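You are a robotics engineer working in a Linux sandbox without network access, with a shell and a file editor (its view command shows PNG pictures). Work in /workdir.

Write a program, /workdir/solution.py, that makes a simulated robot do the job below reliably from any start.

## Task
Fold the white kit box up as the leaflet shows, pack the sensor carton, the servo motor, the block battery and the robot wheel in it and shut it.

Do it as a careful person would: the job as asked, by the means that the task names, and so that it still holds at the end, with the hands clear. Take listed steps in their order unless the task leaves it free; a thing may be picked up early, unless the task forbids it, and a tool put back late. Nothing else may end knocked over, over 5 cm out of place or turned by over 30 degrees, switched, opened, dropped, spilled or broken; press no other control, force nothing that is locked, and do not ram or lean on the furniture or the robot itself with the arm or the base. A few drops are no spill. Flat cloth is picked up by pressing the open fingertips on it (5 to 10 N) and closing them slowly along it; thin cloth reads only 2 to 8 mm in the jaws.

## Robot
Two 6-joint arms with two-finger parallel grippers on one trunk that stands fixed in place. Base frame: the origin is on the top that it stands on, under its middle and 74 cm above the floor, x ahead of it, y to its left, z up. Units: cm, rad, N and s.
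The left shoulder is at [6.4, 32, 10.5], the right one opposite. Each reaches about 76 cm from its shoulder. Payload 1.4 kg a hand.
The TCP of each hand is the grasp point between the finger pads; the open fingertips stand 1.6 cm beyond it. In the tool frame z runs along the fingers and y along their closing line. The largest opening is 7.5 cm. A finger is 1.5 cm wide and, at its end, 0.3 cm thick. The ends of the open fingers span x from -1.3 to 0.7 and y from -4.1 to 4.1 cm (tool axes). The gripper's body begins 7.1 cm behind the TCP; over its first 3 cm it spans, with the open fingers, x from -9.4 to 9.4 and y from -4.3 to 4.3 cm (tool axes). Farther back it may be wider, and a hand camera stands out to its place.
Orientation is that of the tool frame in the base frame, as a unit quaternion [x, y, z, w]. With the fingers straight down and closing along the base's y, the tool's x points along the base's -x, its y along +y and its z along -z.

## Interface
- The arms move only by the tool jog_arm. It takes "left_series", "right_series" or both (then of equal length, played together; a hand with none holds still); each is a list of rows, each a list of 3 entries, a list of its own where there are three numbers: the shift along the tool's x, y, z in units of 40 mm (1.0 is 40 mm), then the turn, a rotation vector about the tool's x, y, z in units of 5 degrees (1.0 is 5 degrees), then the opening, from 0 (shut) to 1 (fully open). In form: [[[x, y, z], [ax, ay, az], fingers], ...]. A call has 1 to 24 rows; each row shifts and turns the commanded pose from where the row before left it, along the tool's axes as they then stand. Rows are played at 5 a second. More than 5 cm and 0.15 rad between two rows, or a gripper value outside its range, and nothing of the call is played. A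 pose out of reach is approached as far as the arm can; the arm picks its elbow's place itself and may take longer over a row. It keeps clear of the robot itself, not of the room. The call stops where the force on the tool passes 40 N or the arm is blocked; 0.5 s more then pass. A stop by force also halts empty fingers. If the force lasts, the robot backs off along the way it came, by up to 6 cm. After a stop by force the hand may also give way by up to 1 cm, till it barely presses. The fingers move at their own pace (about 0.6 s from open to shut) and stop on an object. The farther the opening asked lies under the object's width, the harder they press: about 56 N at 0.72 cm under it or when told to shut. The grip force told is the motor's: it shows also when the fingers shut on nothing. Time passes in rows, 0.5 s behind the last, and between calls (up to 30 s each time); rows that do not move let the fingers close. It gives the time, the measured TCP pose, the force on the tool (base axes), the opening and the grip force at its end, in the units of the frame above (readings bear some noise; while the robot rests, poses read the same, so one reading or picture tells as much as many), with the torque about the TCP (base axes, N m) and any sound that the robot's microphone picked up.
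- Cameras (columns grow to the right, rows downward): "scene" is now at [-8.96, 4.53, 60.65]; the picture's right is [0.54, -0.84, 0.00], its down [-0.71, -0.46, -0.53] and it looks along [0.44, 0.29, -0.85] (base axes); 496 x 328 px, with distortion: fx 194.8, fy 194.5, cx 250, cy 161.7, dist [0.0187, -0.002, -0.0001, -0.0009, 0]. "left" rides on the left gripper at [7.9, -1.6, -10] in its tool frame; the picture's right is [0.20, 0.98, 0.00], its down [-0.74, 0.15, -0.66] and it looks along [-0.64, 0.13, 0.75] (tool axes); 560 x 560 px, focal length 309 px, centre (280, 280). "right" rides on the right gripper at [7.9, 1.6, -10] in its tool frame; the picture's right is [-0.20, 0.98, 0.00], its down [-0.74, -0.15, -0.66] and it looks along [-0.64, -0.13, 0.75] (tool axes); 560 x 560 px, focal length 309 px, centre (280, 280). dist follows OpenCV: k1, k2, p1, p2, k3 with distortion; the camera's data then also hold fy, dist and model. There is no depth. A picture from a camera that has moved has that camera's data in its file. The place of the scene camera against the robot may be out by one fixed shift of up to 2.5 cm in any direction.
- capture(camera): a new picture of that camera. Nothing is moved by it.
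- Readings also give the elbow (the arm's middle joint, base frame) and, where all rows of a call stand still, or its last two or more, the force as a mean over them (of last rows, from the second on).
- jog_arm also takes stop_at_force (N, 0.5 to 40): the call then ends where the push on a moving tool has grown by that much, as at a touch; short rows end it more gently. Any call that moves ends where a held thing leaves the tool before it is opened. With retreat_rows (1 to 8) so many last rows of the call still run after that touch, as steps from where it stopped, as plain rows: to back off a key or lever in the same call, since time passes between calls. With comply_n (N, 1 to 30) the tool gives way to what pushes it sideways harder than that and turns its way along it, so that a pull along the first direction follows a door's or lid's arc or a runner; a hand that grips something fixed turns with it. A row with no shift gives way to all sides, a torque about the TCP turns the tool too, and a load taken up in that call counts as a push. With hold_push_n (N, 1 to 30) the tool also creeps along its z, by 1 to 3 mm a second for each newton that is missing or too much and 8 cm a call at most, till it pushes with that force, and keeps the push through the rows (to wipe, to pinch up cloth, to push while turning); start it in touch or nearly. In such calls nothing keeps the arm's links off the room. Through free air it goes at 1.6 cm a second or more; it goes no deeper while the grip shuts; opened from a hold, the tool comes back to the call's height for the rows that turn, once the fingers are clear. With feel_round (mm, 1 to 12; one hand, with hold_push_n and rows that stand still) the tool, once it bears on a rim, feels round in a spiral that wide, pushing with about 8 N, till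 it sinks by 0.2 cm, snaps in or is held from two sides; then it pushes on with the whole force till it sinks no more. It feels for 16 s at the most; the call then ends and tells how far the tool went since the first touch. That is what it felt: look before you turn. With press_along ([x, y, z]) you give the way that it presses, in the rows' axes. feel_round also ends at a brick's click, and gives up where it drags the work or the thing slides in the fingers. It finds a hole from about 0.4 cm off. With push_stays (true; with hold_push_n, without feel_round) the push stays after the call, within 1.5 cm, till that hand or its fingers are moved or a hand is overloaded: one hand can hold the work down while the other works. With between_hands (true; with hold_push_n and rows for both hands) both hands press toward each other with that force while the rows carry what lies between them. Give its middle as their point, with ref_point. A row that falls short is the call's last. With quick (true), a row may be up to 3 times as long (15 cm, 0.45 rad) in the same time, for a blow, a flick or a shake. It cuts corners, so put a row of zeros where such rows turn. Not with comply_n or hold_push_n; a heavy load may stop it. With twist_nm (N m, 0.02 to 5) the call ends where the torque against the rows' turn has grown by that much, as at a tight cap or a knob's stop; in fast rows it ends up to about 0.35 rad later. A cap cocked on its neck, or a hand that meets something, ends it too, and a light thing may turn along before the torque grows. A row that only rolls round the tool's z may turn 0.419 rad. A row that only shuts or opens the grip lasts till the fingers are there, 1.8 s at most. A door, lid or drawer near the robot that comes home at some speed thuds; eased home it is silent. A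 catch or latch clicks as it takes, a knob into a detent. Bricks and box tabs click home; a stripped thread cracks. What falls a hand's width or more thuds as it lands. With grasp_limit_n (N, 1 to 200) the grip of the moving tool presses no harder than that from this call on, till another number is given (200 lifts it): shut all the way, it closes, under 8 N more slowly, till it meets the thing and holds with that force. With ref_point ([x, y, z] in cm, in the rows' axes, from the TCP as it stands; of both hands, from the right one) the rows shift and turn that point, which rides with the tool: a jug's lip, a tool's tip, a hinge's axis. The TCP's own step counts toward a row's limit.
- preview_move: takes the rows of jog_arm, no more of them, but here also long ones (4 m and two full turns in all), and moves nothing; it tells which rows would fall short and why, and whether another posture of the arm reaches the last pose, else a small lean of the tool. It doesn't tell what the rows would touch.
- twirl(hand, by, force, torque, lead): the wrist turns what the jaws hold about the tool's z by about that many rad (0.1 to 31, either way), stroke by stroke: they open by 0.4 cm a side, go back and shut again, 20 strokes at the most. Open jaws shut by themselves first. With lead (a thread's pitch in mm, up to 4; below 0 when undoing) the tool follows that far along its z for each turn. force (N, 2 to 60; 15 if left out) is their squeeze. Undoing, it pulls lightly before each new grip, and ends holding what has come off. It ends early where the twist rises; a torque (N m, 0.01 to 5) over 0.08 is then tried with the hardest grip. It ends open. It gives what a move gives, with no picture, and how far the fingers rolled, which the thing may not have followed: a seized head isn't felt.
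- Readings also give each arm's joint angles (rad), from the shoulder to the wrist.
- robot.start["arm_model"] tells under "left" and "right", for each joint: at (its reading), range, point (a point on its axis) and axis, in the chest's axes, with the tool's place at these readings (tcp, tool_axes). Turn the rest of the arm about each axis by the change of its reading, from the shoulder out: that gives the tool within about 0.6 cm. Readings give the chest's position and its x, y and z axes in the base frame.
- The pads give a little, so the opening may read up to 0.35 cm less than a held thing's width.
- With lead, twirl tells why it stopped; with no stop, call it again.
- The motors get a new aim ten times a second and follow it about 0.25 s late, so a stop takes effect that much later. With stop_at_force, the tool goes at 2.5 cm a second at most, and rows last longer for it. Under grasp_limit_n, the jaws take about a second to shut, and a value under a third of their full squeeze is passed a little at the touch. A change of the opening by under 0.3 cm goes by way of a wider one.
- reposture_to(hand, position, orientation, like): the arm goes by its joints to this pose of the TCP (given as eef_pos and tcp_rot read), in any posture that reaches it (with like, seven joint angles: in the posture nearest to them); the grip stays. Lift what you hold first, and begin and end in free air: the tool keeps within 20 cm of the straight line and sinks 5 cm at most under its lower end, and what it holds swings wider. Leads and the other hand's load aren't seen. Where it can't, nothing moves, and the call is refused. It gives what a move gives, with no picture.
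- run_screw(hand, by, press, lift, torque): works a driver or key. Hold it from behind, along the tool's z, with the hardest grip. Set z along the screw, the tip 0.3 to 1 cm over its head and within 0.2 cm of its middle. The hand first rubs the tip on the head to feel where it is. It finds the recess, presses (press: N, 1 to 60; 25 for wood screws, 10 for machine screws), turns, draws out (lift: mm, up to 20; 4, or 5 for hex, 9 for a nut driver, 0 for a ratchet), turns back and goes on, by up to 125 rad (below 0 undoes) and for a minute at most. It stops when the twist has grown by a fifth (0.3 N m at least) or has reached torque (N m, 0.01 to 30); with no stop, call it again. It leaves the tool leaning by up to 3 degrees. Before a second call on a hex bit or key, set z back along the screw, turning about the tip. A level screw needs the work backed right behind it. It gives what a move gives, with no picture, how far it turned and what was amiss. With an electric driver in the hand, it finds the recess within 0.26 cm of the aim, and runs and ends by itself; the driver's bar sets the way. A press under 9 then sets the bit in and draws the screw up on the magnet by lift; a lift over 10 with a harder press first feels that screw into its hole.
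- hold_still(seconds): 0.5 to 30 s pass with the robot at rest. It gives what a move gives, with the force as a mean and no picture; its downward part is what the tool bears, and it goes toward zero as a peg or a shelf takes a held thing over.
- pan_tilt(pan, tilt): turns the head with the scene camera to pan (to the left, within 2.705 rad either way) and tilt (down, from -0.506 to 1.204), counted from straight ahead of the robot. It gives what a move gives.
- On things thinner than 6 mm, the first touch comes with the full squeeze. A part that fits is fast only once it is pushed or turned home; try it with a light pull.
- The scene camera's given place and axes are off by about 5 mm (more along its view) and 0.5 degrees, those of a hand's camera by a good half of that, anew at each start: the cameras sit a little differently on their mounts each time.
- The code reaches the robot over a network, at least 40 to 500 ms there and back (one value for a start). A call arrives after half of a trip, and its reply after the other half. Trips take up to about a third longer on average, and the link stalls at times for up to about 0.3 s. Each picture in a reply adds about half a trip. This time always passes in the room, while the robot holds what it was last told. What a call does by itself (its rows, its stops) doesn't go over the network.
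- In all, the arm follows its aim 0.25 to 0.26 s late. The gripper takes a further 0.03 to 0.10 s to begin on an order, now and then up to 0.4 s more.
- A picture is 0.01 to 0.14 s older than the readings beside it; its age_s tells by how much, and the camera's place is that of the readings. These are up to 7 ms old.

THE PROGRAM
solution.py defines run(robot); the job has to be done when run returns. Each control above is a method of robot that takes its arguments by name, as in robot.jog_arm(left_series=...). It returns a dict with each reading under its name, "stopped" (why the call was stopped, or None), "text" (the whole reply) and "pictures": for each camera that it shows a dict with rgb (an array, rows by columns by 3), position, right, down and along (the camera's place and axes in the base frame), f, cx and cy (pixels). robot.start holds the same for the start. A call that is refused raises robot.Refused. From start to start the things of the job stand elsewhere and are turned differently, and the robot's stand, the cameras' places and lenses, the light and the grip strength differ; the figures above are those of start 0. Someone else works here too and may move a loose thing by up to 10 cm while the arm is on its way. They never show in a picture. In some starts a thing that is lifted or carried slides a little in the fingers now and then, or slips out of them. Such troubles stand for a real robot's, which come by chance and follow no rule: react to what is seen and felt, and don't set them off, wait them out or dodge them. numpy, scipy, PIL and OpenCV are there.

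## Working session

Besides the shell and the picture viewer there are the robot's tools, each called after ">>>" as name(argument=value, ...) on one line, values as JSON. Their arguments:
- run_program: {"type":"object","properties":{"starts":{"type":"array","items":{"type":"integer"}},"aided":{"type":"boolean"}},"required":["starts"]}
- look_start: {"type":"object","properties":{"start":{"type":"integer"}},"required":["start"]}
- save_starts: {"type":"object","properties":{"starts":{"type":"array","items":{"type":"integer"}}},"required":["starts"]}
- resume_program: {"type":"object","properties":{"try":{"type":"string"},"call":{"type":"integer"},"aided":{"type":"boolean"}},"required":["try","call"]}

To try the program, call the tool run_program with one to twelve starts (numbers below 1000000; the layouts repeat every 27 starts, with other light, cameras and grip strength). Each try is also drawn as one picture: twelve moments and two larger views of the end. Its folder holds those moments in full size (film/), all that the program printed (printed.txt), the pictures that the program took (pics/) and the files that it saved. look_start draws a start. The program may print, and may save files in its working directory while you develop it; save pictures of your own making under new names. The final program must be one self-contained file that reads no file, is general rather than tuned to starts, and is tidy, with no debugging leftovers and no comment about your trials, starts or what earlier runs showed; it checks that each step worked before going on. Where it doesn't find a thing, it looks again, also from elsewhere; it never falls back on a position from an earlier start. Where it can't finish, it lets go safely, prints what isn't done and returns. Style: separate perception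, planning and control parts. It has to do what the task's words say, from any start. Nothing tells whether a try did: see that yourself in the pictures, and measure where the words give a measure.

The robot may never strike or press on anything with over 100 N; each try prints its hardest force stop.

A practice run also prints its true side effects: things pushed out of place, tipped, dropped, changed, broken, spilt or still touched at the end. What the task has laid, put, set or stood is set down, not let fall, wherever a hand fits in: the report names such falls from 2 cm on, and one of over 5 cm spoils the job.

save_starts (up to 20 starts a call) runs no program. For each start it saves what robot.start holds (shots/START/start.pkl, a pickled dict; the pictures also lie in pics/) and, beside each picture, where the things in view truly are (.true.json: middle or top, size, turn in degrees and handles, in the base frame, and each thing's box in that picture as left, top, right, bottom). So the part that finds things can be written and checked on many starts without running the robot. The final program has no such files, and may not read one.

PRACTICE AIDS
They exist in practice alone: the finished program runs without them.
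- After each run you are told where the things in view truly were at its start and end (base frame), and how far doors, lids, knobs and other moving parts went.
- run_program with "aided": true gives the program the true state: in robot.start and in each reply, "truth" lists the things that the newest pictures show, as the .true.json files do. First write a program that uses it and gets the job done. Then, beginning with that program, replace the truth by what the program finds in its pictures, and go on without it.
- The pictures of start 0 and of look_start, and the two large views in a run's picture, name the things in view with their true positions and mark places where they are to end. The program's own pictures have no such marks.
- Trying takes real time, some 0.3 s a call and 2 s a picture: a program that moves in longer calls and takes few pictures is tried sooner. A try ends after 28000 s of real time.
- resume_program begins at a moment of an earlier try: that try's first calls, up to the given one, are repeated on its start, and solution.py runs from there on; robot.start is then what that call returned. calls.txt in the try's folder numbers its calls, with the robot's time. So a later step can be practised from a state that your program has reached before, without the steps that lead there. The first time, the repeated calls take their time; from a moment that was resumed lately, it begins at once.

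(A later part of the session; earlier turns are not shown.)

```bash
cd /workdir; sed -n '/^class Solid/,$p' src/c_plan.py
```

```text
class Solid:
    """A convex body, given by its faces."""

    def __init__(self, corners):
        self.faces = np.unique(ConvexHull(corners).equations.round(4), axis=0)

    def distance(self, points):
        return functools.reduce(np.maximum, (points @ face[:3] + face[3] for face in self.faces))


def raised_panels(states, names=tuple(PANELS)):
    """The panels that stand off the table in any of these states of the box, each with its placement."""
    found = {}
    for angles in states:
        for name in names:
            R, t = placement(name, angles)
            corners = PANELS[name].outline @ R[:, :2].T + t
            if corners[:, 2].max() > 0.35:
                found[name, corners.round(1).tobytes()] = PANELS[name], R, t, corners.min(0), corners.max(0)
    return list(found.values())


def card_clearance(centres, radii, panels, enough=3.0):
    """The least room between these panels and each set of balls in the box frame."""
    points, sizes = centres.reshape(-1, 3), np.broadcast_to(radii, centres.shape[:-1]).ravel()
    gaps = np.full(len(points), enough)
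    low = np.flatnonzero(points[:, 2] - sizes < max([high[2] for *_, high in panels], default=0) + enough)
    points, sizes = points[low], sizes[low]
    for panel, R, t, lowest, highest in panels:
        near = np.flatnonzero(np.maximum(lowest - points, points - highest).max(1) < sizes + enough)
        local = (points[near] - t) @ R
        beside = (local[:, :2] @ panel.normals.T - (panel.outline * panel.normals).sum(1)).max(1, initial=0)
        gaps[low[near]] = np.minimum(gaps[low[near]], np.hypot(beside, local[:, 2] - CARD / 2) - CARD / 2 - sizes[near])
    return gaps.reshape(centres.shape[:-1]).min(-1, initial=enough)


def body_clearance(hand, centres, radii):
    """Room toward the mast, the arm's own upper arm and the feet of both arms."""
    own = len(radii) - 11
    hand_balls, upper_arm = (centres[..., :own, :], radii[:own]), (centres[..., -4:, :], np.array([4, 4.5, 5.5, 7]))
    feet = [np.hypot(np.linalg.norm(centres[..., :own, :2] - shoulder(arm)[:2], axis=-1), np.maximum(centres[..., :own, 2] - top, 0)) - size
            for arm, top, size in ((hand, 8, FOOT_RADIUS - 1.5), (OTHER[hand], 12, FOOT_RADIUS))]
    feet += [np.linalg.norm(np.maximum(abs(centres[..., :own, :] - shoulder(hand) * [1, 1, 0]) - FOOT_PLATE, 0), axis=-1) - 0.5]
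    return np.min([(np.linalg.norm(centres[..., :2], axis=-1) - MAST_RADIUS - np.minimum(radii, 4.4)).min(-1),
                   mutual_clearance(hand_balls, upper_arm), (np.min(feet, 0) - radii[:own]).min(-1)], 0)


def mutual_clearance(a, b):
    squares = (a[0] ** 2).sum(-1)[..., :, None] + (b[0] ** 2).sum(-1)[..., None, :] - 2 * a[0] @ np.swapaxes(b[0], -1, -2)
    return (np.sqrt(np.maximum(squares, 0)) - a[1][:, None] - b[1]).min((-1, -2))


class Room:
    """What the arms have to keep clear of."""

    def __init__(self, estimate):
        self.estimate, self.solids, self.walls, self.table_edges = estimate, {}, [], []
        self.rng = np.random.default_rng(0)

    def furnish(self, edges, kinds):
        """Takes in the table's edges and what lies beyond each."""
        self.table_edges, self.walls = edges, [edge - 0.5 * Z for edge, kind in zip(edges, kinds) if kind == 'wall']
        for (a, b, c), kind in zip(edges, kinds):
            if kind == 'bench':
                self.solids['bench', a, b] = Solid(block((80, 300, 12), (-c - 44, 0)) @ turn(Z, np.arctan2(b, a)).T)

    def table_margin(self, points):
        return np.min([points[..., :2] @ edge[:2] + edge[2] for edge in self.table_edges] + [0 * points[..., 0] + 50], 0)

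    def card_room(self, points):
        """Room for card at these points toward the things that stand about, and toward the robot's feet."""
        things = [points[..., :2] @ wall[:2] + wall[2] for wall in self.walls] + [solid.distance(points) for solid in self.solids.values()]
        feet = np.min([np.linalg.norm(points[..., :2] - foot[:2], axis=-1) - radius
                       for foot, radius in ((0 * X, 3.8), (shoulder('left'), 5), (shoulder('right'), 5))], 0)
        return np.min(things + [np.where(points[..., 2] > 1.5, feet - 0.5, 50)], 0), feet

    def fixed_clearance(self, centres, radii):
        """Room toward the table, the walls and the things that stand about."""
        gaps = [centres[..., 2] - CARD] + [centres[..., :2] @ wall[:2] + wall[2] for wall in self.walls]
        return (np.min(gaps + [solid.distance(centres) for solid in self.solids.values()], 0) - radii).min(-1)

    def in_box_frame(self, points):
        return (points - self.estimate.origin) @ self.estimate.heading

    def box_clearance(self, centres, radii, panels):
        return card_clearance(self.in_box_frame(centres), radii, panels)

    def panels(self):
        """The raised panels; a lid that is down may spring up again."""
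        angles = self.estimate.angles
        return raised_panels([angles] + [{**angles, **SPRUNG_LID}] * bool(angles['lid'] > 75))

    def clearance(self, hand, q, opening, other, panels):
        balls = arm_balls(hand, q, opening)
        return np.min([self.fixed_clearance(*balls), body_clearance(hand, *balls) + 1, self.box_clearance(*balls, panels),
                       mutual_clearance(balls, other) - 0.5], 0)

    def route(self, hand, start, goal, opening, other, margin=2.0):
        """Joint angles by way of which an arm gets from start to goal through free air, or None."""
        rng, scale = self.rng, np.array([30, 30, 25, 20, 17, 10])
        clearance = functools.partial(self.clearance, hand, opening=opening, other=other, panels=self.panels())
        ends = clearance(np.array([start, goal]))

        def free(a, b):
            q = np.linspace(a, b, int(np.linalg.norm((b - a) * scale) / 1.5) + 2)
            needed = np.minimum(margin, np.min([gap - 0.3 + 0.1 * np.linalg.norm((q - end) * scale, axis=1)
                                                for gap, end in zip(ends, (start, goal))], 0))
            return (clearance(q) >= needed).all()

        if free(start, goal):
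            return [goal]
        for count, spread, margin in ((120, 0.3, margin), (400, 0.5, margin), (300, 0.3, np.clip(ends.min() - 0.5, 0.2, 1))):
            q = start + rng.uniform(-0.1, 1.1, (count, 1)) * (goal - start) + rng.normal(0, spread, (count, 6)) - [0, 0.15, 0.15, 0, 0, 0]
            lifted = [inverse(hand, p + way * d, R)[0] for p, R in (forward(hand, start), forward(hand, goal))
                      for way in (Z, -R[:, 2]) for d in (3, 7)]
            drawn_in = [np.r_[base, end[1:] - [back, 0.1, -0.15, 0, 0]] for end in (start, goal) for back in (0.2, 0.5)
                        for base in np.linspace(start[0], goal[0], 4)]
            q = np.clip(np.vstack([lifted, drawn_in, q]), JOINT_MIN + 0.06, JOINT_MAX - 0.06)
            q = np.vstack([start, goal, q[clearance(q) > margin]])
            lengths = np.linalg.norm((q[:, None] - q) * scale, axis=-1) + 3
            checked = set()
            for _ in range(250):
                cost, before = dijkstra(lengths ** 1.1, indices=0, return_predecessors=True)
                if np.isinf(cost[1]):
                    break
                path = [1]
                while path[-1]:
                    path.append(before[path[-1]])
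                for a, b in zip(path, path[1:]):
                    if (a, b) not in checked and not free(q[a], q[b]):
                        lengths[a, b] = lengths[b, a] = 0
                        break
                    checked.add((a, b))
                else:
                    return [q[i] for i in path[-2::-1]]
        return self.explore(start, goal, free)

    def explore(self, start, goal, free):
        """A way out of a tight spot, found by growing a tree of short free moves from both ends; or None."""
        trees = [[start]], [[goal]]
        for k in range(1600):
            tree, other = trees[k % 2], trees[1 - k % 2]
            q = tree[self.rng.integers(len(tree))][-1] + self.rng.normal(0, self.rng.choice([0.08, 0.2, 0.4]), 6)
            q = np.clip(q, JOINT_MIN + 0.06, JOINT_MAX - 0.06)
            branch, mate = (ways[np.linalg.norm([way[-1] - q for way in ways], axis=1).argmin()] for ways in (tree, other))
            if free(branch[-1], q):
                tree.append(branch + [q])
                if free(q, mate[-1]):
                    rest, way = (tree[-1] + mate[::-1])[::1 - 2 * (k % 2)], []
                    while len(rest) > 1:
                        rest = rest[next((i for i in range(len(rest) - 1, 1, -1) if free(rest[0], rest[i])), 1):]
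                        way.append(rest[0])
                    return way
        return None
```

```bash
cd /workdir; sed -n '/^class EdgeFit/,/^def camera_seat_error/p' src/b_track.py | head -330; tools/o.sh 050 133 1230 1280 | cut -c1-140; grep -E "look . True" runs/050_start133/out.txt | tail -22 | head -12 | cut -c1-150
```

```text
class EdgeFit:
    """Fits the camera's pose in the box frame and some hinge angles to the card's edges in a picture."""

    SURPRISE = 9  # how much better angles that were not expected have to match

    def __init__(self, view, eye, axes, angles, hinges, covariance):
        self.view, self.eye, self.axes, self.angles, self.hinges = view, eye, axes, angles, hinges
        self.prior, self.prior_weight = covariance, np.linalg.inv(covariance)
        self.image = np.log(view.rgb[..., 2].astype(np.float32) + 25)
        self.sharp, self.brown = cv2.GaussianBlur(self.image, (0, 0), 0.8), brown_lines(view)
        self.to_brown = np.minimum(cv2.distanceTransform((self.brown < 0.5).astype(np.uint8), cv2.DIST_L2, 3), 99)
        self.rng = np.random.default_rng(0)

    def state(self, x):
        angles = {**self.angles, **{name: self.angles.get(name, 0) + a for name, a in zip(self.hinges, x[6:])}}
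        return self.eye + x[:3], from_rotvec(x[3:6]) @ self.axes, angles

    def edges(self, x):
        eye, axes, angles = self.state(x)
        edges = Edges(self.view, eye, axes, angles)
        return edges, edges.shifts(eye, self.hinges)

    def near_brown(self, pixels, reach):
        return np.exp(-0.5 * (nearest(self.to_brown, pixels) / reach) ** 2)

    def search(self, x, covariance, blur, count, keep):
        """The best few of many random guesses, judged on a blurred picture."""
        edges, shifts = self.edges(x)
        pick = self.rng.permutation(len(edges.pixels))[:160]
        soft = cv2.GaussianBlur(self.image, (0, 0), blur)
        slope = np.dstack([cv2.Sobel(soft, cv2.CV_32F, 1, 0), cv2.Sobel(soft, cv2.CV_32F, 0, 1)]) * blur / 8
        slope[self.view.hidden > 0] = 0
        slope[[0, -1]], slope[:, [0, -1]] = 0, 0
        steps = self.rng.standard_normal((count, len(x))) @ np.linalg.cholesky(covariance).T
        steps[0] = 0
        moved = (steps @ shifts[pick].reshape(-1, len(x)).T).reshape(count, -1, 2)
        fall = -(nearest(slope, edges.pixels[pick] + moved) * edges.normals[pick]).sum(-1)
        score = np.tanh(np.where(edges.darkens[pick], fall, abs(fall) / 2) / 0.05) @ (1 - edges.cut[pick])
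        score += 2 * self.near_brown(edges.cut_pixels[pick] + moved, blur) @ edges.cut[pick]
        score -= 0.3 * (((x + steps) @ self.prior_weight) * (x + steps)).sum(1)
        return x + steps[distinct(score, moved, 2 * blur, keep)]

    def refine(self, x, reaches=(8, 6, 4, 3, 2)):
        """Draws each edge to the nearest step in the picture, in ever shorter reaches."""
        for reach in reaches:
            edges, shifts = self.edges(x)
            offsets = np.arange(-reach - 1, reach + 1.01, 0.5)
            across = edges.normals[:, None] * offsets[:, None]
            values = sample(self.sharp, edges.pixels[:, None] + across)
            fall = values[:, :-2] - values[:, 2:]
            fall = np.where(edges.darkens[:, None], fall, abs(fall))
            trust = 1 - 0.8 * edges.cut[:, None] * (1 - self.near_brown(edges.cut_pixels[:, None] + across[:, 1:-1], 1.5))
            best = (trust * np.minimum(fall, 0.12 + fall / 8) * np.exp(-0.5 * (offsets[1:-1] / reach) ** 2))[:, 1:-1].argmax(1) + 1
            rows = np.arange(len(best))
            before, peak, after = (fall[rows, best + k] for k in (-1, 0, 1))
            found = offsets[best + 1] + 0.25 * np.clip((after - before) / (2 * peak - before - after + 1e-6), -2, 2)
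            strength = np.clip((peak - 0.015) / 0.03, 0, 1) * trust[rows, best]
            J = np.einsum('ni,nik->nk', edges.normals, shifts)
            step = np.zeros(len(x))
            for _ in range(5):
                weight = strength * (0.3 + 0.7 * edges.darkens) / (1 + ((found - J @ step) / (0.3 * reach)) ** 2) / max(1.5, reach / 3) ** 2
                information = J.T @ (J * weight[:, None]) + self.prior_weight
                step = np.linalg.solve(information, J.T @ (weight * found) - self.prior_weight @ x)
            x = x + step
        stepped = (abs(found - J @ step) < 1.0) & (peak > 0.03)
        matched = np.maximum(stepped * (1 - 0.3 * edges.cut), (edges.cut > 0.2) * self.near_brown(edges.cut_pixels + shifts @ step, 1.2))
        score, weight = edges.weight @ (2 * matched - 0.8) - 0.5 * x @ self.prior_weight @ x, edges.weight.sum()
        return Fit(x, self.state(x)[2], np.linalg.inv(information), edges, weight, edges.weight @ matched / (weight + 1e-9), score)

    def rivals(self, fit, group):
        """Other angles for a group of hinges, anywhere in their range, at which their edges would lie on brown lines."""
        eye, axes, angles = self.state(fit.x)
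        now = np.array([angles[name] for name in group])
        tried = np.vstack([now, self.rng.uniform(-60 if group[0] in FRONT_EARS + BACK_EARS else -3, 125 if len(group) == 1 else 100,
                                                 ((160, 1200, 5000)[len(group) - 1], len(group)))])
        placed, faces = {PANELS[group[0]].parent: placement(PANELS[group[0]].parent, angles)}, []
        for i in CARRIED[group[0]]:
            name, panel = list(PANELS.items())[i]
            (R, t), S = placed[panel.parent], turn(panel.axis, np.radians(tried[:, group.index(name)] if name in group else angles[name]))
            placed[name] = R, t = R @ S, t + np.einsum('...ij,...j->...i', R, panel.pivot - S @ panel.pivot)
            points, outward = (values[EDGE_PANEL == i][::2] @ np.swapaxes(R, 1, 2) for values in (EDGE_POINT, EDGE_OUTWARD))
            faces.append(cut_faces(self.view, eye, axes, points + t[:, None], outward))
        pixels, cut = (np.concatenate(parts, 1) for parts in zip(*faces))
        score = (cut * (2 * self.near_brown(pixels, 2.5 + len(group) / 2) - 0.5)).sum(1)
        score[(abs(tried - now).max(1) < 5) | (score < max(2, 0.8 * score[0]))] = -np.inf
        return [dict(zip(group, tried[k])) for k in distinct(score, pixels, 8, len(group) + 1)]

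    def refit(self, fit, angles):
        """The fit that comes of starting from these angles."""
        fitter, index = copy.copy(self), [6 + self.hinges.index(name) for name in angles]
        fitter.angles, fitter.prior, x = {**self.angles, **angles}, self.prior.copy(), fit.x.copy()
        fitter.prior[index, index], x[index] = 100, 0
        fitter.prior_weight = np.linalg.inv(fitter.prior)
        return fitter, fitter.refine(x, (5, 4, 3, 2))

    def solve(self, hints):
        x = np.zeros(len(self.prior))
        edges, shifts = self.edges(x)
        if len(edges.pixels) < 20:
            return None
        spread = np.sqrt(np.einsum('nik,kl,nil->n', shifts, self.prior, shifts).mean())
        starts, covariance = [x], self.prior * 1.5
        for blur, count in ((6, 8000), (3, 3000)):
            if spread > blur:
                starts = [y for start in starts for y in self.search(start, covariance, blur, count, 5 if len(starts) == 1 else 1)]
                J = shifts.reshape(-1, len(x))
                covariance = np.linalg.inv(self.prior_weight + 3 * J.T @ J / len(J) / (2 * blur) ** 2)
        fit = max((self.refine(start) for start in starts), key=lambda fit: fit.score)
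        fitter, spreads = self, dict(zip(self.hinges, np.sqrt(np.diag(self.prior))[6:]))
        for group in [group for group in HINGE_GROUPS if group[0] in self.hinges]:
            hinted = [{name: hint[name] for name in group} for hint in hints if group[0] in hint and max(spreads[name] for name in group) > 2.5]
            for angles in [hint for hint in hinted if any(abs(hint[name] - fit.angles[name]) > 6 for name in group)] + fitter.rivals(fit, group):
                other_fitter, other = fitter.refit(fit, angles)
                surprise = min(sum(((other.angles[name] - self.angles[name]) / spreads[name]) ** 2 / 2 for name in group), self.SURPRISE)
                if other.score - 1 - surprise * (1 + (min(spreads[name] for name in group) < 2)) > fit.score:
                    fitter, fit = other_fitter, other
        return fit


def distinct(score, pixels, apart, count):
    """The best few guesses whose pixels lie well apart."""
    chosen = []
    for k in np.argsort(-score)[:200]:
        if len(chosen) < count and np.isfinite(score[k]) and all(np.linalg.norm(pixels[k] - pixels[j], axis=1).mean() > apart for j in chosen):
            chosen.append(k)
    return chosen


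class Estimate:
    """A Kalman filter over the errors of both arms and the pose of the box on the table.

    Each arm has 18 errors: its joints' zeros, the seat of its hand and the seat of its base.
    """

    ARM_SPREAD = np.r_[[0.012] * 3, [0.04] * 3, [0.25] * 3, [0.02] * 3, [0.3] * 3, [0.01] * 3]
    PICTURE_SPREAD = np.r_[[0.07] * 3, [0.003] * 3]
    SLOT = {'left': slice(0, 18), 'right': slice(18, 36), 'box': slice(36, 39)}

    def __init__(self):
        self.x = np.zeros(39)
        self.covariance = np.diag(np.r_[self.ARM_SPREAD, self.ARM_SPREAD, 1, 1, 1] ** 2)
        self.camera_seat = {hand: np.zeros(3) for hand in HANDS}
        self.angles = {name: 0.0 for name in HINGES}
        self.former, self.angle_spread = dict(self.angles), dict(self.angles)

    @property
    def origin(self):
        return np.array([*self.x[36:38], 0])

    @property
    def heading(self):
        return turn(Z, self.x[38])

    def place_box(self, pose, shift, twist):
        self.x[36:] = pose
        self.covariance[36:], self.covariance[:, 36:] = 0, 0
        self.box_may_have_moved(shift, twist)

    def box_may_have_moved(self, shift, twist):
        self.covariance[36:, 36:] += np.diag([shift, shift, twist]) ** 2

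    def doubt_everything(self):
        self.box_may_have_moved(1.8, 0.1)
        self.angle_spread = {name: spread and max(spread, 5) for name, spread in self.angle_spread.items()}

    def expect(self, name, angle, spread):
        self.former[name], self.angles[name], self.angle_spread[name] = self.angles[name], angle, spread

    @staticmethod
    def sensitivity(hand, q, at):
        points, _, _, R = arm_chain(hand, q)
        seat = np.block([[R, -skew(at - points[-1]) @ R], [0 * R, R]])
        base = np.block([[np.eye(3), -skew(at - shoulder(hand) * [1, 1, 0])], [0 * R, np.eye(3)]])
        return np.hstack([jacobian(hand, q, at), seat, base])

    def true_pose(self, hand, q):
        """Where the TCP truly is when the joints read q."""
        x = self.x[self.SLOT[hand]]
        points, _, _, R = arm_chain(hand, q + x[:6])
        wrist, R, lean = points[-1] + R @ x[6:9], R @ from_rotvec(x[9:12]), from_rotvec(x[15:])
        foot = shoulder(hand) * [1, 1, 0]
        return foot + x[12:15] + lean @ (wrist + R @ (WRIST_TO_TCP - self.camera_seat[hand]) - foot), lean @ R

    def joints_for(self, hand, p, R):
        """The joint readings at which the TCP truly has this pose."""
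        x = self.x[self.SLOT[hand]]
        foot, lean = shoulder(hand) * [1, 1, 0], from_rotvec(x[15:])
        wrist = foot + (p - R @ (WRIST_TO_TCP - self.camera_seat[hand]) - foot - x[12:15]) @ lean
        R = lean.T @ R @ from_rotvec(x[9:12]).T
        return inverse(hand, wrist + R @ (WRIST_TO_TCP - x[6:9]), R)[0] - x[:6]

    def correct(self, view, hand, q):
        """Moves the camera of a hand's picture to where it truly is."""
        (p, R), (true_p, true_R) = forward(hand, q), self.true_pose(hand, q)
        view.position = true_p + true_R @ ((view.position - p) @ R + self.camera_seat[hand])
        view.axes = true_R @ R.T @ view.axes

    def observation(self, hand, q, position):
        """How the state moves a hand camera against the box, in the box's axes."""
        H = np.zeros((6, 39))
        H[:, self.SLOT[hand]] = self.sensitivity(hand, q, position)
        H[:2, 36:38], H[:3, 38], H[5, 38] = -np.eye(2), np.cross(position - self.origin, Z), -1
        return np.kron(np.eye(2), self.heading.T) @ H

    def prior(self, view, hand, q):
        """The hinges that may have turned, and how unsure they and the camera's pose against the box are."""
        H = self.observation(hand, q, view.position)
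        hinges = [name for group in HINGE_GROUPS if any(self.angle_spread[name] for name in group) for name in group]
        prior = np.diag(np.r_[self.PICTURE_SPREAD, [max(self.angle_spread[name], 0.5) for name in hinges]] ** 2)
        prior[:6, :6] += H @ self.covariance @ H.T
        return H, hinges, prior

    def doubt_after(self, view, hand, q, wanted):
        """How unsure the wanted hinges would be after this view, and how many points of edges it would show."""
        _, hinges, prior = self.prior(view, hand, q)
        eye = (view.position - self.origin) @ self.heading
        edges = Edges(view, eye, self.heading.T @ view.axes, self.angles)
        J = np.einsum('ni,nik->nk', edges.normals, edges.shifts(eye, hinges)) * np.maximum(0.3 * edges.cut, np.where(edges.darkens, 0.12, 0.05))[:, None]
        spread = np.sqrt(np.diag(np.linalg.inv(J.T @ J + np.linalg.inv(prior))))[6:]
        return sum(spread[hinges.index(name)] for name in wanted if name in hinges), edges.weight.sum()

    def fit_box(self, view, hand, q, least_support):
        """Fits the box in a corrected picture and takes in what that tells: True if it matches, None if too little of it is in view."""
        H, hinges, prior = self.prior(view, hand, q)
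        fit = self.last_fit = EdgeFit(view, (view.position - self.origin) @ self.heading, self.heading.T @ view.axes, self.angles, hinges, prior).solve([self.former, SPRUNG_FRONT, SPRUNG_LID])
        if fit is None or fit.weight < 25:
            return None
        if fit.support < least_support or fit.x[:6] @ np.linalg.solve(prior[:6, :6], fit.x[:6]) > 60:
            return False
        gain = self.covariance @ H.T @ np.linalg.inv(prior[:6, :6])
        self.x = self.x + gain @ fit.x[:6]
        self.covariance = self.covariance - gain @ (prior[:6, :6] - fit.covariance[:6, :6]) @ gain.T
        self.angles = fit.angles
        for name, variance in zip(hinges, np.diag(fit.covariance)[6:]):
            self.angle_spread[name] = max(np.sqrt(variance), 0.7)
        return True


def hide_robot(view, arms):
    """Hides the mast, the feet and these balls of the arms."""
    for balls in [MAST, (np.array([shoulder(hand) * [1, 1, 0.4] for hand in HANDS]), [5.5] * 2), *arms]:
        view.hide_balls(*balls)


def hide_own_hand(view, p, R, opening):
    for finger in (1, -1):
        for a, b in zip(FINGER_SECTIONS, FINGER_SECTIONS[1:]):
            corners = [(x, finger * (opening / 2 + y), z) for z, back, thick in (a, b) for x in (FINGER_FRONT, back) for y in (0, thick)]
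            view.hide(p + np.array(corners) @ R.T)
    view.hide(p + np.array(list(itertools.product((-9.4, 0.9), (-5.2, 5.2), (-6.3, -12)))) @ R.T)


# The ends of the open fingers as their outlines show them to the hand's camera, in the tool frame.
OUTLINED_TIPS = np.array([[0.56, -3.96, 1.55], [0.56, 3.96, 1.55]])


def fingertip_pixel(grey, near):
    """The end of the dark finger that points up the picture near this pixel, or None."""
    left, top = (near - [26, 26]).astype(int)
    window = cv2.resize(grey[top:top + 60, left:left + 52], None, fx=4, fy=4, interpolation=cv2.INTER_LINEAR)
    dark, bright = np.percentile(window, 6), np.median(window[:100])
    labels = cv2.connectedComponents((window < (dark + bright) / 2).astype(np.uint8))[1]
    rows, columns = np.nonzero(labels == np.bincount(labels[-1], minlength=2)[1:].argmax() + 1)
    if bright - dark < 35 or len(rows) < 1500 or not 20 < rows.min() < 190:
        return None
    end = np.sort(rows)[20]
    return np.array([left + (columns[(rows > end + 6) & (rows < end + 24)].mean() + 0.5) / 4, top + (end + 0.5) / 4]) - 0.5


def camera_seat_error(grey, view, p, R):
slid t1236 [-1.2 -10.1 11.6] F[-0 0 1.] box [19.8, -15.5] -100.0 t0 est [19.7 -15.5 530.1]
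ready t1248 [-0.3 r S+ -1 -30] box [19.8, -15.6] -100.0
slid t1260 [-4.6 -0.2 15.9] F[-1 -1 -1.] S+=92 be+=87 box [13.9, -13.5] -12.0 t0 est [13.5 -13.4 617.2]
ready t1267 [1.5 r S+ -1 0] 
slid t1276 [-0.3 0.5 9.9] F[-0 -1 1.] box [22.3, -8.2] 19.0 t0 est [21.9 -8.3 649.3]
== move front wall t1276 
goal [18 -6 30.] 0.7 24 t1276 
  look l True 189 0.84 IW71~5(95) WT44~3(84)
  look l True 80 0.77 IW71~5(95) fe+97~5(90) WT44~3(84)
  look l True 166 0.81 fe+97~5(90) WT104~6(84)
  look l True 103 0.70 IW84~4(95) fe+97~4(90) WT97~5(84)
  look l True 226 0.76 IW84~3(95) WT97~3(84)
  look l True 110 0.70 IW84~5(95) FW99~1(89) WT97~5(84)
  look r True 52 0.99 IW84~5(95) FW99~1(89) WT97~5(84)
  look r True 86 0.78 IW84~5(95) FW99~1(89) WT97~5(84) FL43~1(47)
  look l True 91 0.89 IW84~5(95) WT98~5(84)
  look r True 108 0.95 IW84~5(96) WT98~5(84)
  look r True 109 0.74 IW83~3(96) FW93~1(89) WT97~4(84) fe-96~3(90)
  look r True 151 0.85 IW80~3(96) FW93~1(89) WT94~3(84)
```

```bash
cd /workdir; cat exp/roll.py; cat exp/r3.py; cat mim/go.py; cat /tmp/t13.sh; cat > /tmp/a.py <<'E'
exec(open('tools/lib.py').read())
log,S=load('050_start109'); show(log,S,range(call_at(log,630),call_at(log,639)))
log,S=load('050_start121'); show(log,S,range(call_at(log,646),call_at(log,659))); c=call_at(log,649); E=estimate_at(S,c); print(ang(E.angles)); print(ang([l for l in S['looks'] if l[0]<c][-1][3]))
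E
python3 /tmp/a.py | cut -c1-130; tools/o.sh 050 121 680 1200 "^left|^shut|^goal|^==|^slid" | cut -c1-100 | grep -v "S[+-] -\?1" | head -20
```

```text
def latched(d): A=d.true_angles(); return A['wall top']>78 and abs(A['inner wall']-90)<12
def roll_front(d):
    hand,(arc,shut)=d.begin(FrontRoll(d.angles)); blades,v,out,across=d.choice[2]; o=OTHER[hand]; d.arms.sounds=[]
    d.follow(hand,arc); d.note('bent',hand); d.STEP=0; g=shut[0]
    d.follow(hand,shut,200); d.note('shut',hand); d.follow(hand,shut); d.note('shut',hand); d.mark('pinched')
    if d.arms.width(hand)>.7 and not d.arms.sounds:
        d.let_go(o); d.park(o)
        T=FrontLatch(d.angles,blades,v,across); w,ch=d.planner.choose(T,[hand]); print('latch',round(w,1),ch and (ch[1],ch[2].place,ch[2].axes[:,2]))
        if ch:
            g=T.pinch(*ch[1])
            if ch[1][2]!=across: d.follow(hand,[shut[0].but(opening=2.)]*2); d.glide(hand,[g.but(opening=2.)],.7)
            d.follow(hand,[g]*3,200); d.note('p56',hand); d.holding[hand]=g
            st=ch[2]; way=way_into(st); d.fly(o,way[0]); d.glide(o,way[1:2]); d.arms.settle(o); d.follow(o,way[2:3]); d.note('top',o); last=way[2]
            try:
                for f in (12,22,28,33,38,44):
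                    n=st.but(force=-f*Z-.2*f*X); d.follow(o,between(last,n)); last=n; d.note('F%d'%f,o); print('   read',d.arms.reading[o+'_ft_force'])
                    if f>20:
                        for lim in (9,200):
                            if d.arms.sounds: break
                            d.follow(hand,[g]*3 if lim>50 else [g.but(opening=d.arms.width(hand)+.4)]*3,200); d.note('p%d'%lim,hand)
                    if f==28 and not d.arms.sounds:
                        r=g.but(axes=turn(Y,-.2)@g.axes); d.follow(hand,through([g,r],1,.04)); d.note('rock',hand); d.follow(hand,[r.but(opening=1.4)]*2+[g.but(opening=1.4)]*2); d.note('back',hand)
                    if d.arms.sounds or np.linalg.norm(d.arms.reading[o+'_ft_force'])>33.5: break
                if not d.arms.sounds:
                    d.follow(hand,[g.but(opening=1.25)]*3); d.arms.wait(5); d.note('creep',hand); d.arms.wait(15); d.note('creep',hand)
                    for s in (1,-1): d.follow(hand,through([g.but(opening=1.25),g.but(force=s*5*X,opening=1.25),g.but(opening=1.25)],.3)); d.note('wiggle',hand)
                if not d.arms.sounds:
                    n=last.but(force=last.force*1.5); d.follow(o,through([last,n],.1)); d.note('hard',o)
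            except Blocked as e: print('BLOCKED',str(e)[:90]); d.note('blk',o); last=last.but(force=0*Z)
            d.follow(hand,[g]*3,200); d.note('again',hand); d.holding.pop(hand); d.holding[o]=last; d.let_go(o); d.note('off',o); d.park(o)
    free=g.but(opening=3. if d.arms.sounds else 7.5)
    d.end(hand,[free,free,free,from_above(free,9)],{n:(90,3) for n in FRONT_PARTS})
    if not latched(d): d.mark('fail'); raise Failed('not latched')
Dev.roll_front=roll_front
def lift_edge(d,name):
    EdgeLift.PRESS,EdgeLift.PUSH=[(22,5),(25,5),(25,7),(28,4),(22,7)][d.rng.integers(5)]; print('  press',EdgeLift.PRESS,EdgeLift.PUSH)
    try: Job.lift_edge(d,name)
    finally: EdgeLift.PRESS,EdgeLift.PUSH=25,5
Dev.lift_edge=lift_edge; Dev.rng=np.random.default_rng()
A0={'right side':84,'left side':84,'right front ear':90,'left front ear':90,'right back ear':88,'left back ear':88}
SIM=dict(catch=False)
def main(d):
    for h in HANDS: d.park(h)
    n=d.note; d.note=lambda *a:0; t=FrontRoll(d.angles,'front wall'); hand,(arc,shut)=d.begin(t); print(d.choice); d.shown=dict(d.true_angles())
    for i in range(0,len(arc),9): d.follow(hand,arc[i:i+9]); n('s',hand)
    d.follow(hand,shut*2,200); n('shut',hand)
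# usage: go.py exp/file.py [python kwargs for Sim]
import os; os.environ["OMP_NUM_THREADS"]=os.environ["OPENBLAS_NUM_THREADS"]="1"
import sys,glob,traceback; sys.path[:0]=['/workdir/mim','/workdir/tools']
from sim import Sim; from mont import mont
src=''.join(open(f).read() for f in sorted(glob.glob('/workdir/src/[a-e]_*.py'))+['/workdir/dev/harness.py']+sys.argv[1].split(','))
open('/tmp/mimsrc.py','w').write(src); exec(compile(src,'/tmp/mimsrc.py','exec'))
for kw in sys.argv[2:] or ['']:
    kw=eval('dict(%s)'%kw); ARG=kw.pop('arg',None); sim=Sim(**{**globals().get('SIM',{}),**kw}); d=Dev(Rec(sim),sim); print('---',kw,ARG)
    try: main(d)
    except Exception: traceback.print_exc(limit=-2)
if d.ims: mont(d.ims,'/workdir/view/a.png',4,labels=['']*99)
cd /workdir
b(){ echo "seed=$1,err=.004,box=($2),items=items(($2))${3:+,$3}"; }
run(){ python3 mim/go.py exp/p7.py,/tmp/p10.py "$@" 2>&1 | grep -vE "^ |^Trace" | sed -E "s/'items': \{.*\)\}//" | cut -c1-220 | paste - - ; }
run "$(b 1 26,0,180)" "$(b 2 26,0,180 strong=1.25)" "$(b 3 26,0,180 strong=.8)" "$(b 4 26,0,0)" "$(b 5 30,-5,20)" "$(b 7 30,7,150)" "$(b 12 34,0,60)" > /tmp/a1 &
run "$(b 9 34,5,120)" "$(b 10 22,4,170)" "$(b 11 28,-8,200)" "$(b 13 24,8,-20)" "$(b 14 30,0,190 strong=1.15)" "$(b 15 26,-3,10 strong=.85)" "$(b 6 26,0,180 "angles={**ANG,'back wall':52,'lid':52,'lid flap':55}")" > /tmp/a2; wait; cat /tmp/a1 /tmp/a2
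366 jog t630.5  r n6 tip[6.16 1.67 4.74] F[ 5. -0.  9.] w1.03 g58  
367 jog t632.9  l n9 tip[-3.84 -0.02  6.06] F[-1. -0. -3.] w0.02 g42  
368 jog t635.2  l n8 tip[-20.77  13.18  19.81] F[ 2. -3. -4.] w0.02 g42  
369 jog t636.7  r n8 tip[6.07 1.69 5.  ] F[ 1. -0.  0.] w2.02 g2  
370 rep t637.5  l n0 tip[-20.86  13.14  19.85] F[ 0. -1. -2.] w0.02 g41 r n0 tip[5.91 1.66 4.54] F[ 2. -0.  6.] w1.97 g1  
314 jog t646.0  r n6 tip[8.55 1.6  4.16] F[1. 0. 2.] w7.44 g0  
315 jog t646.9  r n1 tip[8.53 1.59 4.03] F[ 2. -0. -2.] w7.44 g0  
316 jog t647.8  r n1 tip[8.35 1.73 4.37] F[ 1. -1. -2.] w7.44 g0  
317 jog t648.7  r n1 tip[8.33 1.78 4.55] F[-2.  1.  0.] w7.44 g0  
318 jog t654.3  r n24 tip[3.66 2.23 4.85] F[ 2. -4.  4.] w3.60 g0  
319 jog t656.4  r n7 tip[2.57 2.9  2.66] F[ 4.  0. -0.] w2.25 g0  
320 jog t658.5  r n7 tip[6.26 2.31 2.28] F[ 2.  0. -0.] w0.00 g41  
FW55 WT30 IW65 S+79 fe+87 be+89 S-86 fe-89 be-90
FW50 WT5 IW61 S+79 be+89 S-86 fe-89 be-89 fe+88
ready t712 [0.6 r 1 2 40 0] hold [-4 0.] lean 42 box [19.1, 7.1] -22.0
bent t721 [2.8 2.9 2.5] F[-0 -1 -2.] w2.20 IW=60 fe+=89
ready t777 [0.5 r 1 2 40 15] hold [-4 0.] lean 42 box [19.1, 7.0] -22.0
bent t786 [3.1 3.1 2.2] F[-1 -1 -3.] w2.15 IW=61 fe+=77
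ready t839 [0.4 r 1 2 40 0] hold [-4 0.] lean 42 box [18.9, 7.2] -22.0
bent t847 [2.8 2.8 2.5] F[-0 -1 -2.] w2.20 fe+=83
ready t877 [0.4 r 1 2 40 15] hold [-4 0.] lean 42 box [18.9, 7.1] -22.0
bent t886 [3.1 3.1 2.2] F[-0 -1 -3.] w2.15 FW=24 S+=80 fe+=68
BLOCKED the box has moved t902 
Not done: fold the box up, pack the parts, shut the lid (the front wall does not stay folded).
end t916 box [18.8, 7.0] -22.0 t0 est [20.1 7.4 250 ]
```

```bash
cd /workdir; grep -n -A7 "== FrontRoll front wall t628" runs/050_start121/out.txt | cut -c1-140; grep -B4 "== FrontRoll front wall t628" runs/050_start121/out.txt | cut -c1-140; grep -n "def __init__" -A28 mim/sim.py | cut -c1-220 | head -60; head -c 900 exp/p7.py
```

```text
96:== FrontRoll front wall t628 
97-  look l True 117 0.80 WT22~1(5) IW45~1(61)
98-  look r True 117 0.74 WT23~1(5) IW46~1(61)
99-ready   t649 [0.7 r 1 2 40 0] hold [-4.  0.] lean 42  box [19.1, 7.1, 0.1] -22.0 t0
100-bent    t656 [2.6 2.9 2.7] F[-1. -1. -3.] w2.25 FW=37
101-shut    t658 [6.3 2.3 2.3] F[ 0. -1. -2.] w0.00 fe+=75
102-  look r True 200 0.75 WT12~7(4) IW51~6(57) S+3~1(74) fe+87~1(69)
103-left    t664 [ 5.4 -6.  12.6] F[ 1. -1.  0.] w0.00 FW=34 IW=57 S+=74 fe+=69 box [19.0, 7.1, 0.1] -22.0 t0
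ready   t611 [0.3 r S- -1 0]  box [19.0, -16.1, 0.2] -161.0 t0
gripped t612 [ 1.  -8.3  2.4] F[ 1. -0. -1.] w0.59  box [18.9, -16.1, 0.2] -161.0 t0
  look r True 271 0.92 WT22~2(5) IW45~2(61)
slid    t628 [ 0.6 -5.5 15. ] F[0. 0. 1.] w0.03  box [19.1, 7.1, 0.2] -22.0 t0 est [ 20.1   7.7 249.5]
== FrontRoll front wall t628 
27:    def __init__(s,box=(24,-14,90),items=None,seed=0,mu_f=.5,mu_t=.4,mu_c=.4,kc=.0134,keep=.52,Lmin=6,fric=1.,err=0.,catch=False,his=None,strong=1.,angles=None,obst=''):
28-        s.rng=rng=np.random.default_rng(seed); s.keep=keep; s.catch=catch; meshes=[]; act=[]; eq=[]
29-        def mesh(n,V): meshes.append(f'<mesh name="{n}" vertex="{S_(np.array(V)/100)}"/>'); return n
30-        def panel(n,org):
31-            par,piv,ax,poly,L=PAN[n]; o=np.array([*(piv or (0,0)),0.])
32-            g=f'<geom name="{n}" class="card" type="mesh" mesh="{mesh(n,[(u-o[0],v-o[1],z) for u,v in poly for z in (-.15,.15)])}"/>'
33-            if n in('bottom','back wall','lid','left side','right side','wall top'):
34-                a,b=np.min(poly,0),np.max(poly,0); g=f'<geom name="{n}" class="card" type="box" size="{S_(np.r_[(b-a)/2,.15]/100)}" pos="{S_(np.r_[(a+b)/2-o[:2],0]/100)}"/>'
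35-            if n=='inner wall':
36-                for k in (1,-1): g+=f'<geom name="tab{k}" class="card" type="box" size=".0016 .016 .0015" pos="{(16.56-12.03)/100} {k*.0447} 0" contype="0" conaffinity="4"/>'
37-            kids=''.join(panel(k,o) for k in PAN if PAN[k][0]==n)
38-            if par is None: return f'<body name="{n}" pos="{box[0]/100} {box[1]/100} .0015" quat="{Q_(rz(np.radians(box[2]-90)))}"><freejoint name="box"/>{g}{kids}</body>'
39-            return f'<body name="{n}" pos="{S_((o-org)/100)}"><joint name="{n}" axis="{ax[0]} {ax[1]} 0" stiffness="{kc*max(L,Lmin)}" damping="{1.5e-4*L}" armature="1e-4" frictionloss="{1.3e-3*L}" solreffriction=".004
40-        def arm(h):
41-            k=-SIDE[h]; kp=[80,80,80,11,11,11]; kd=[5,5,5,1.5,1.5,1.5]; fr=np.array([.45,.85,.85,.11,.11,.09])*fric*rng.uniform(.8,1.2,6)
42-            J=lambda i,ax:f'<joint name="{h}{i}" axis="{ax}" damping="{kd[i]}" armature="{.03 if i<3 else .003}" frictionloss="{fr[i]}" solreffriction=".004 1" solimpfriction=".999 .9999 .001"/>'
43-            for i in range(6): act.append(f'<position name="{h}{i}" joint="{h}{i}" kp="{kp[i]}"/>')
44-            fing=''
45-            for y in (1,-1):
46-                gs=''.join(f'<geom name="{h} finger{y} {i}" class="fing" type="mesh" mesh="{mesh(f"{h}f{y}{i}",[(x,y*t,z) for z,xb,y0,y1 in (a,b) for x in (.7,xb) for t in (y0,y1)])}"/>' for i,(a,b) in enumerate(zip(F
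47-                fing+=f'<body name="{h}f{y}" gravcomp="1"><inertial pos="0 0 -.04" mass=".06" diaginertia="1e-4 1e-4 1e-4"/><joint name="{h}g{y}" type="slide" axis="0 {y} 0" damping="150" armature="1" range="0 .0378"/
48-            eq.append(f'<joint joint1="{h}g1" joint2="{h}g-1" solref=".004 1" solimp=".99 .999 .001"/>')
49-            act.append(f'<position name="{h}g" joint="{h}g1" kp="31000" forcerange="-112 112"/>')
50-            G=lambda n,t,**a:f'<geom name="{h} {n}" class="arm" type="{t}" '+' '.join(f'{x}="{y}"' for x,y in a.items())+'/>'
51-            return f'''<body pos=".06 {.3*SIDE[h]} .105" gravcomp="1">{J(0,f'0 0 {k}')}{G('base','cylinder',size='.045 .04',pos='0 0 -.01',mass=.5,contype=0,conaffinity=0)}
52-            <body pos=".02 0 0" gravcomp="1">{J(1,'0 1 0')}{G('upper','capsule',size=.033,fromto='0 0 0 0 0 .264',mass=1.2)}
53-            <body pos="0 0 .264" quat="{Q_(ry(-np.pi/2))}" gravcomp="1">{J(2,'0 1 0')}{G('fore','capsule',size=.03,fromto='.03 0 .06 .245 0 .06',mass=.9)}
54-            <body pos=".245 0 .06" gravcomp="1">{J(3,'0 1 0')}{G('w4','capsule',size=.032,fromto='0 0 0 .074 0 0',mass=.4)}
55-            <body pos=".074 0 0" quat="{Q_(rz(k*np.pi/2))}" gravcomp="1">{J(4,f'0 0 {-k}')}{J(5,f'{k} 0 0')}
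import numpy as np
def items(box):
    a=np.radians(box[2]-90); R=np.array([[np.cos(a),-np.sin(a)],[np.sin(a),np.cos(a)]])
    return {n:(*(np.array(box[:2])+R@PARTS[n][1]),box[2]) for n in PARTS}
BOX=(26,0,180)
ANG={'right side':88,'left side':88,'right front ear':90,'left front ear':90,'right back ear':88,'left back ear':88,'front wall':90,'wall top':90,'inner wall':90,'right lid wing':100,'left lid wing':100,'lid flap':42,'back wall':45}
SIM=dict(box=BOX,items=items(BOX),angles=ANG,catch=False,mu_c=.42,mu_f=.45,mu_t=.45)
def main(d):
    d.park_both(); d.CONTACTS=0.8; d.SHOW=('bent','backing','at flap','tuck','pressed','left'); d.VIEW=(90,5,(0,0,8),36)
    d.survey=lambda *a: None
    t=LidShut(d.angles,'lid'); d.shut_lid(t); print('flap max',np.degrees(d.sim.hi[d.sim.hn.index('lid flap')]).round(), {k:round(d.sim.angles()[k]) for k in ('back wall','lid','lid flap')})
_note=Dev.note
d
```

```bash
cd /workdir; cp -r src old/src_053; cat > /tmp/e.py <<'E'
import sys; sys.path.insert(0,'tools'); from ed import *
J,S,P,C='src/e_job.py','src/c_shapes.py','src/c_zplanner.py','src/c_plan.py'
sub(J,"        return stops[-1].shifted(offset)\n","        way = unit(stops[-1].force)\n        return stops[-1].shifted(offset - way * (offset @ way))\n")
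sub(S,"else (172, 99, 6)","else (178, 99, 6)")
sub(S,"""        self.backed, self.still = [self.anchor + self.SPAN * self.out], {**angles, **{hinge: 0 for hinge in self.hinges}}
""","""        pressed = FRONT_PARTS if name == 'inner wall' else (name,) if name in WALLS else ('back wall', 'lid', name)
        self.backed, self.still = [self.anchor + self.SPAN * self.out], {**angles, **dict.fromkeys(pressed, 0)}
""")
sub(S,"        return angles['back wall'] < 33\n","        return angles['back wall'] < 33 and angles['lid'] < 25\n")
sub(C,'''    def fixed_clearance(self, centres, radii):
        """Room toward the table, the walls and the things that stand about."""
        gaps = [centres[..., 2] - CARD] + [''','''    def fixed_clearance(self, centres, radii, low=0):
        """Room toward the table, the walls and the things that stand about; the first `low` balls may be on the table."""
        gaps = [centres[..., 2] - CARD + 9 * (np.arange(len(radii)) < low)] + [''')
sub(P,"self.room.fixed_clearance(centres[0, :, BLADE_BALLS:], radii[BLADE_BALLS:]),","self.room.fixed_clearance(centres[0], radii, BLADE_BALLS),")
sub(J,"""task.outcome if latched else task.undone)
""","""task.outcome if latched else task.undone)
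        if latched and not task.due(self.angles, task.name, 0):
            self.expect({name: (task.outcome[name][0], 0) for name in FRONT_PARTS + FRONT_EARS})
""")
sub(J,"""        self.expect({name: (self.angles[name], 0) for name in FRONT_PARTS + FRONT_EARS})
        last_seen""","        last_seen")
sub(J,"""            self.follow(hand, [pinch.but(opening=2.0)] * 2 + between(pinch.but(opening=2.0), better.but(opening=2.0), 0.7))
            self.follow(hand, [better] * 3)
""","""            try:
                self.follow(hand, [pinch.but(opening=2.0)] * 2 + between(pinch.but(opening=2.0), better.but(opening=2.0), 0.7))
            except OutOfReach:
                better = between(pinch, better, 1, 0.07)[-3:][0]
            self.follow(hand, [better] * 3)
""")
E
python3 /tmp/e.py; sed -n '/^def between/,/^def columns/p' src/c_plan.py; grep -n "def arm_balls" -A22 src/c_plan.py
cat > exp/r4.py <<'E'
A0={'right side':82,'left side':82,'right front ear':89,'left front ear':89,'right back ear':88,'left back ear':88,'inner wall':12,'wall top':1}
def L(a,b,c): return {**A0,'front wall':a,'wall top':b,'inner wall':c}
SIM=dict(catch=False,angles=A0,mu_f=.45,mu_c=.42,err=.004)
def main(d):
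    for h in HANDS: d.park(h)
    n=d.note; d.note=lambda *a:0; d.confirm=lambda *a:0; d.E.x[36:38]+=(ARG or 0)*d.E.heading[:2,0]
    t=FrontRoll(d.angles,'front wall'); hand,(*arcs,shut)=d.begin(t); t0=d.arms.reading['time']
    d.follow(hand,arcs[0])
    if arcs[1:]: d.roll_over(hand,arcs[1])
    f=lambda: '%s w%.2f %s'%(d.tip(hand).round(1),d.arms.width(hand),[round(d.true_angles()[k]) for k in FRONT_PARTS])
    a=f(); d.follow(hand,shut*2,200); print(d.choice[1:],a,'|',f(),'%.0fs'%(d.arms.reading['time']-t0),((d.sim.true_box()[0]-d.E.origin)@d.E.heading).round(1)[:2],d.sim.hits or '')
E
cat > /tmp/t14.sh <<'E'
cd /workdir
run(){ python3 mim/go.py exp/r4.py "$@" 2>&1 | grep -vE "^ |^Trace" | sed -E "s/'angles': \{.*'inner wall': ([0-9]+), 'wall top': ([0-9]+), 'front wall': ([0-9]+)\}/L \3 \2 \1/; s/['{}]//g" | cut -c1-160 | paste - - ; }
if [ "$1" != limp ]; then
run "seed=1,box=(22,-14,180)" "seed=2,box=(22,-14,180),strong=1.3,arg=.4" "seed=3,box=(20,14,-9),strong=1.3" "seed=4,box=(20,-16,-161),strong=1.2,arg=.5" > /tmp/a1 &
run "seed=5,box=(24,10,0),strong=.85,arg=-.5" "seed=6,box=(24,10,0),strong=1.4,arg=-.4" "seed=7,box=(26,-8,175),strong=1.15,arg=.6" "seed=8,box=(20,7,-22),strong=1.5"  > /tmp/a2; wait; cat /tmp/a1 /tmp/a2; fi
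if [ "$1" != fresh ]; then
run "seed=1,box=(19,7,-22),angles=L(50,5,61)" "seed=2,box=(20,-12,-158),angles=L(48,6,75),strong=1.3" "seed=3,box=(22,-14,180),angles=L(45,30,75)" "seed=4,box=(22,-14,180),angles=L(50,10,35)" > /tmp/a1 &
run "seed=5,box=(24,10,0),angles=L(40,45,78)" "seed=6,box=(24,10,0),angles=L(52,6,75),arg=.4" "seed=7,box=(26,-8,175),angles=L(50,28,26)" "seed=8,box=(26,-8,175),angles=L(50,9,50),arg=-.3"  > /tmp/a2; wait; cat /tmp/a1 /tmp/a2; fi
E
time bash /tmp/t14.sh
```

```text
def between(a, b, step=1.0, twist=0.1):
    """Stops along the straight way from a to b, without a."""
    start, w = a.tcp + a.axes @ b.point, to_rotvec(b.axes @ a.axes.T)
    n = int(np.ceil(max(np.linalg.norm(b.place - start) / step, np.linalg.norm(w) / twist,
                        abs(b.opening - a.opening) / 2.5, np.linalg.norm(b.force - a.force) / 5, 1)))
    return [Stop(start + t * (b.place - start), from_rotvec(t * w) @ a.axes, a.opening + t * (b.opening - a.opening),
                 b.point, a.force + t * (b.force - a.force)) for t in np.arange(1, n + 1) / n]


def through(stops, step=1.0, twist=0.1):
    return [stop for a, b in zip(stops, stops[1:]) for stop in between(a, b, step, twist)]


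def columns(stops):
62:def arm_balls(hand, q, opening):
63-    """Centres and radii of balls that fill an arm; the fingertips come first."""
64-    points, axes, p, R = arm_chain(hand, q)
65-    fingers = np.repeat(FINGER_BALLS, 2, 0)
66-    balls = np.vstack([fingers, HAND_BALLS * [1, -SIDE[hand], 1, 1]])
67-    local = np.broadcast_to(balls[:, :3], (*np.shape(opening), len(balls), 3)).copy()
68-    local[..., :len(fingers), 1] = (fingers[:, 1] + np.asarray(opening)[..., None] / 2) * np.resize([1, -1], len(fingers))
69-    links = [points[4] + 7.2 * SIDE[hand] * axes[4], (points[3] + points[4]) / 2]
70-    links += [points[3] + t * (points[2] - points[3]) for t in np.linspace(0, 1, 6)]
71-    links += [points[2] + t * (points[1] - points[2]) for t in np.linspace(0.2, 1, 5)]
72-    centres = np.concatenate([p[..., None, :] + local @ np.swapaxes(R, -1, -2), np.stack(links, -2)], -2)
73-    return centres, np.r_[balls[:, 3], 3.8, 4.4, 4.4, [3.8] * 4, 6.2, [3.8] * 5]
74-
75-
76-PARKED_BALLS = {hand: arm_balls(hand, PARKED, FULL_OPENING) for hand in HANDS}
77-ARMS_APART = 1.3
78-
79-
80-def occupied(centres, radii):
81-    """All balls that count toward the other arm, given those at an arm's stops and those at its aims."""
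82-    (true, aimed), fingers = centres, 2 * len(FINGER_BALLS)
83-    return np.vstack([*true, *aimed[:, fingers:]]), np.r_[np.tile(radii, len(true)), np.tile(radii[fingers:] - 0.7, len(aimed))]
84-
--- seed: 1, box: (22, -14, 180) None	(left, (-1, 0, 28, 0)) [5.8 0.  2.2] w2.20 [27, 7, 154] | [ 6.2 -0.1  2.1] w0.27 [26, 1, 77] 10s [ 0. -0.] 
--- seed: 2, box: (22, -14, 180), strong: 1.3 0.4	(left, (-1, 0, 28, 0)) [6.3 0.1 1.2] w2.20 [4, 1, 33] | [6.1 0.1 1.6] w0.25 [4, 1, 33] 10s [-0.3  0. ] 
--- seed: 3, box: (20, 14, -9), strong: 1.3 None	(right, (-1, 0, 28, 0)) [ 6.5 -0.3  1.2] w2.20 [0, 1, 35] | [ 6.1 -0.1  1.7] w0.27 [0, 1, 35] 10s [0. 0.] 
--- seed: 4, box: (20, -16, -161), strong: 1.2 0.5	(left, (-1, -2, 28, -15)) [ 6.  -2.3  1.4] w2.20 [4, 1, 29] | [ 5.9 -2.3  1.6] w0.28 [4, 1, 29] 10s [-0.4  0. ] 
Changed: the hands do not reach it	--- seed: 5, box: (24, 10, 0), strong: 0.85 -0.5
(right, (1, 0, 28, 0)) [ 5.9 -0.2  5. ] w2.23 [92, 10, 91] | [ 6.9 -0.2  5.1] w0.51 [90, 7, 131] 10s [0.5 0. ] 	--- seed: 6, box: (24, 10, 0), strong: 1.4 -0.4
(right, (1, 0, 28, 0)) [10.2 -0.6  2.4] w2.24 [10, 5, 115] | [11.8 -0.6  3.1] w0.27 [14, 3, 85] 10s [0.4 0. ] 	--- seed: 7, box: (26, -8, 175), strong: 1.15 0.6
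--- seed: 8, box: (20, 7, -22), strong: 1.5 None	(right, (1, 2, 28, 15)) [5.8 2.3 1.6] w2.20 [3, 1, 36] | [6.3 2.3 1.8] w0.28 [3, 1, 36] 10s [0. 0.] 
--- seed: 1, box: (19, 7, -22), L 50 5 61 None	(right, (1, 2, 40, 15)) [5.6 2.  2.3] w2.49 [90, 30, 120] | [6.4 2.  2.2] w0.86 [90, 56, 123] 10s [0. 0.] 
--- seed: 2, box: (20, -12, -158), L 48 6 75, strong: 1.3 None	(left, (-1, -2, 40, -15)) [ 5.6 -2.   2.1] w2.33 [90, 18, 134] | [ 6.3 -2.1  2. ] w0.84 [91, 53, 126] 9s [ 0. -0.] 
--- seed: 3, box: (22, -14, 180), L 45 30 75 None	(left, (1, 2, 40, 15)) [5.9 2.3 1.8] w2.26 [89, 40, 116] | [6.6 2.2 1.9] w0.85 [91, 55, 124] 10s [ 0. -0.] 
--- seed: 4, box: (22, -14, 180), L 50 10 35 None	(left, (-1, 0, 28, 0)) [5.6 0.3 2.2] w2.34 [90, 29, 121] | [6.4 0.3 2.3] w0.78 [91, 55, 125] 7s [ 0.1 -0. ] 
Changed: the hands do not reach it	Changed: the hands do not reach it
Changed: the hands do not reach it	Changed: the hands do not reach it
--- seed: 5, box: (24, 10, 0), L 40 45 78 None	--- seed: 6, box: (24, 10, 0), L 52 6 75 0.4
--- seed: 7, box: (26, -8, 175), L 50 28 26 None	--- seed: 8, box: (26, -8, 175), L 50 9 50 -0.3
real	0m16.508s
user	0m23.792s
sys	0m0.187s
```

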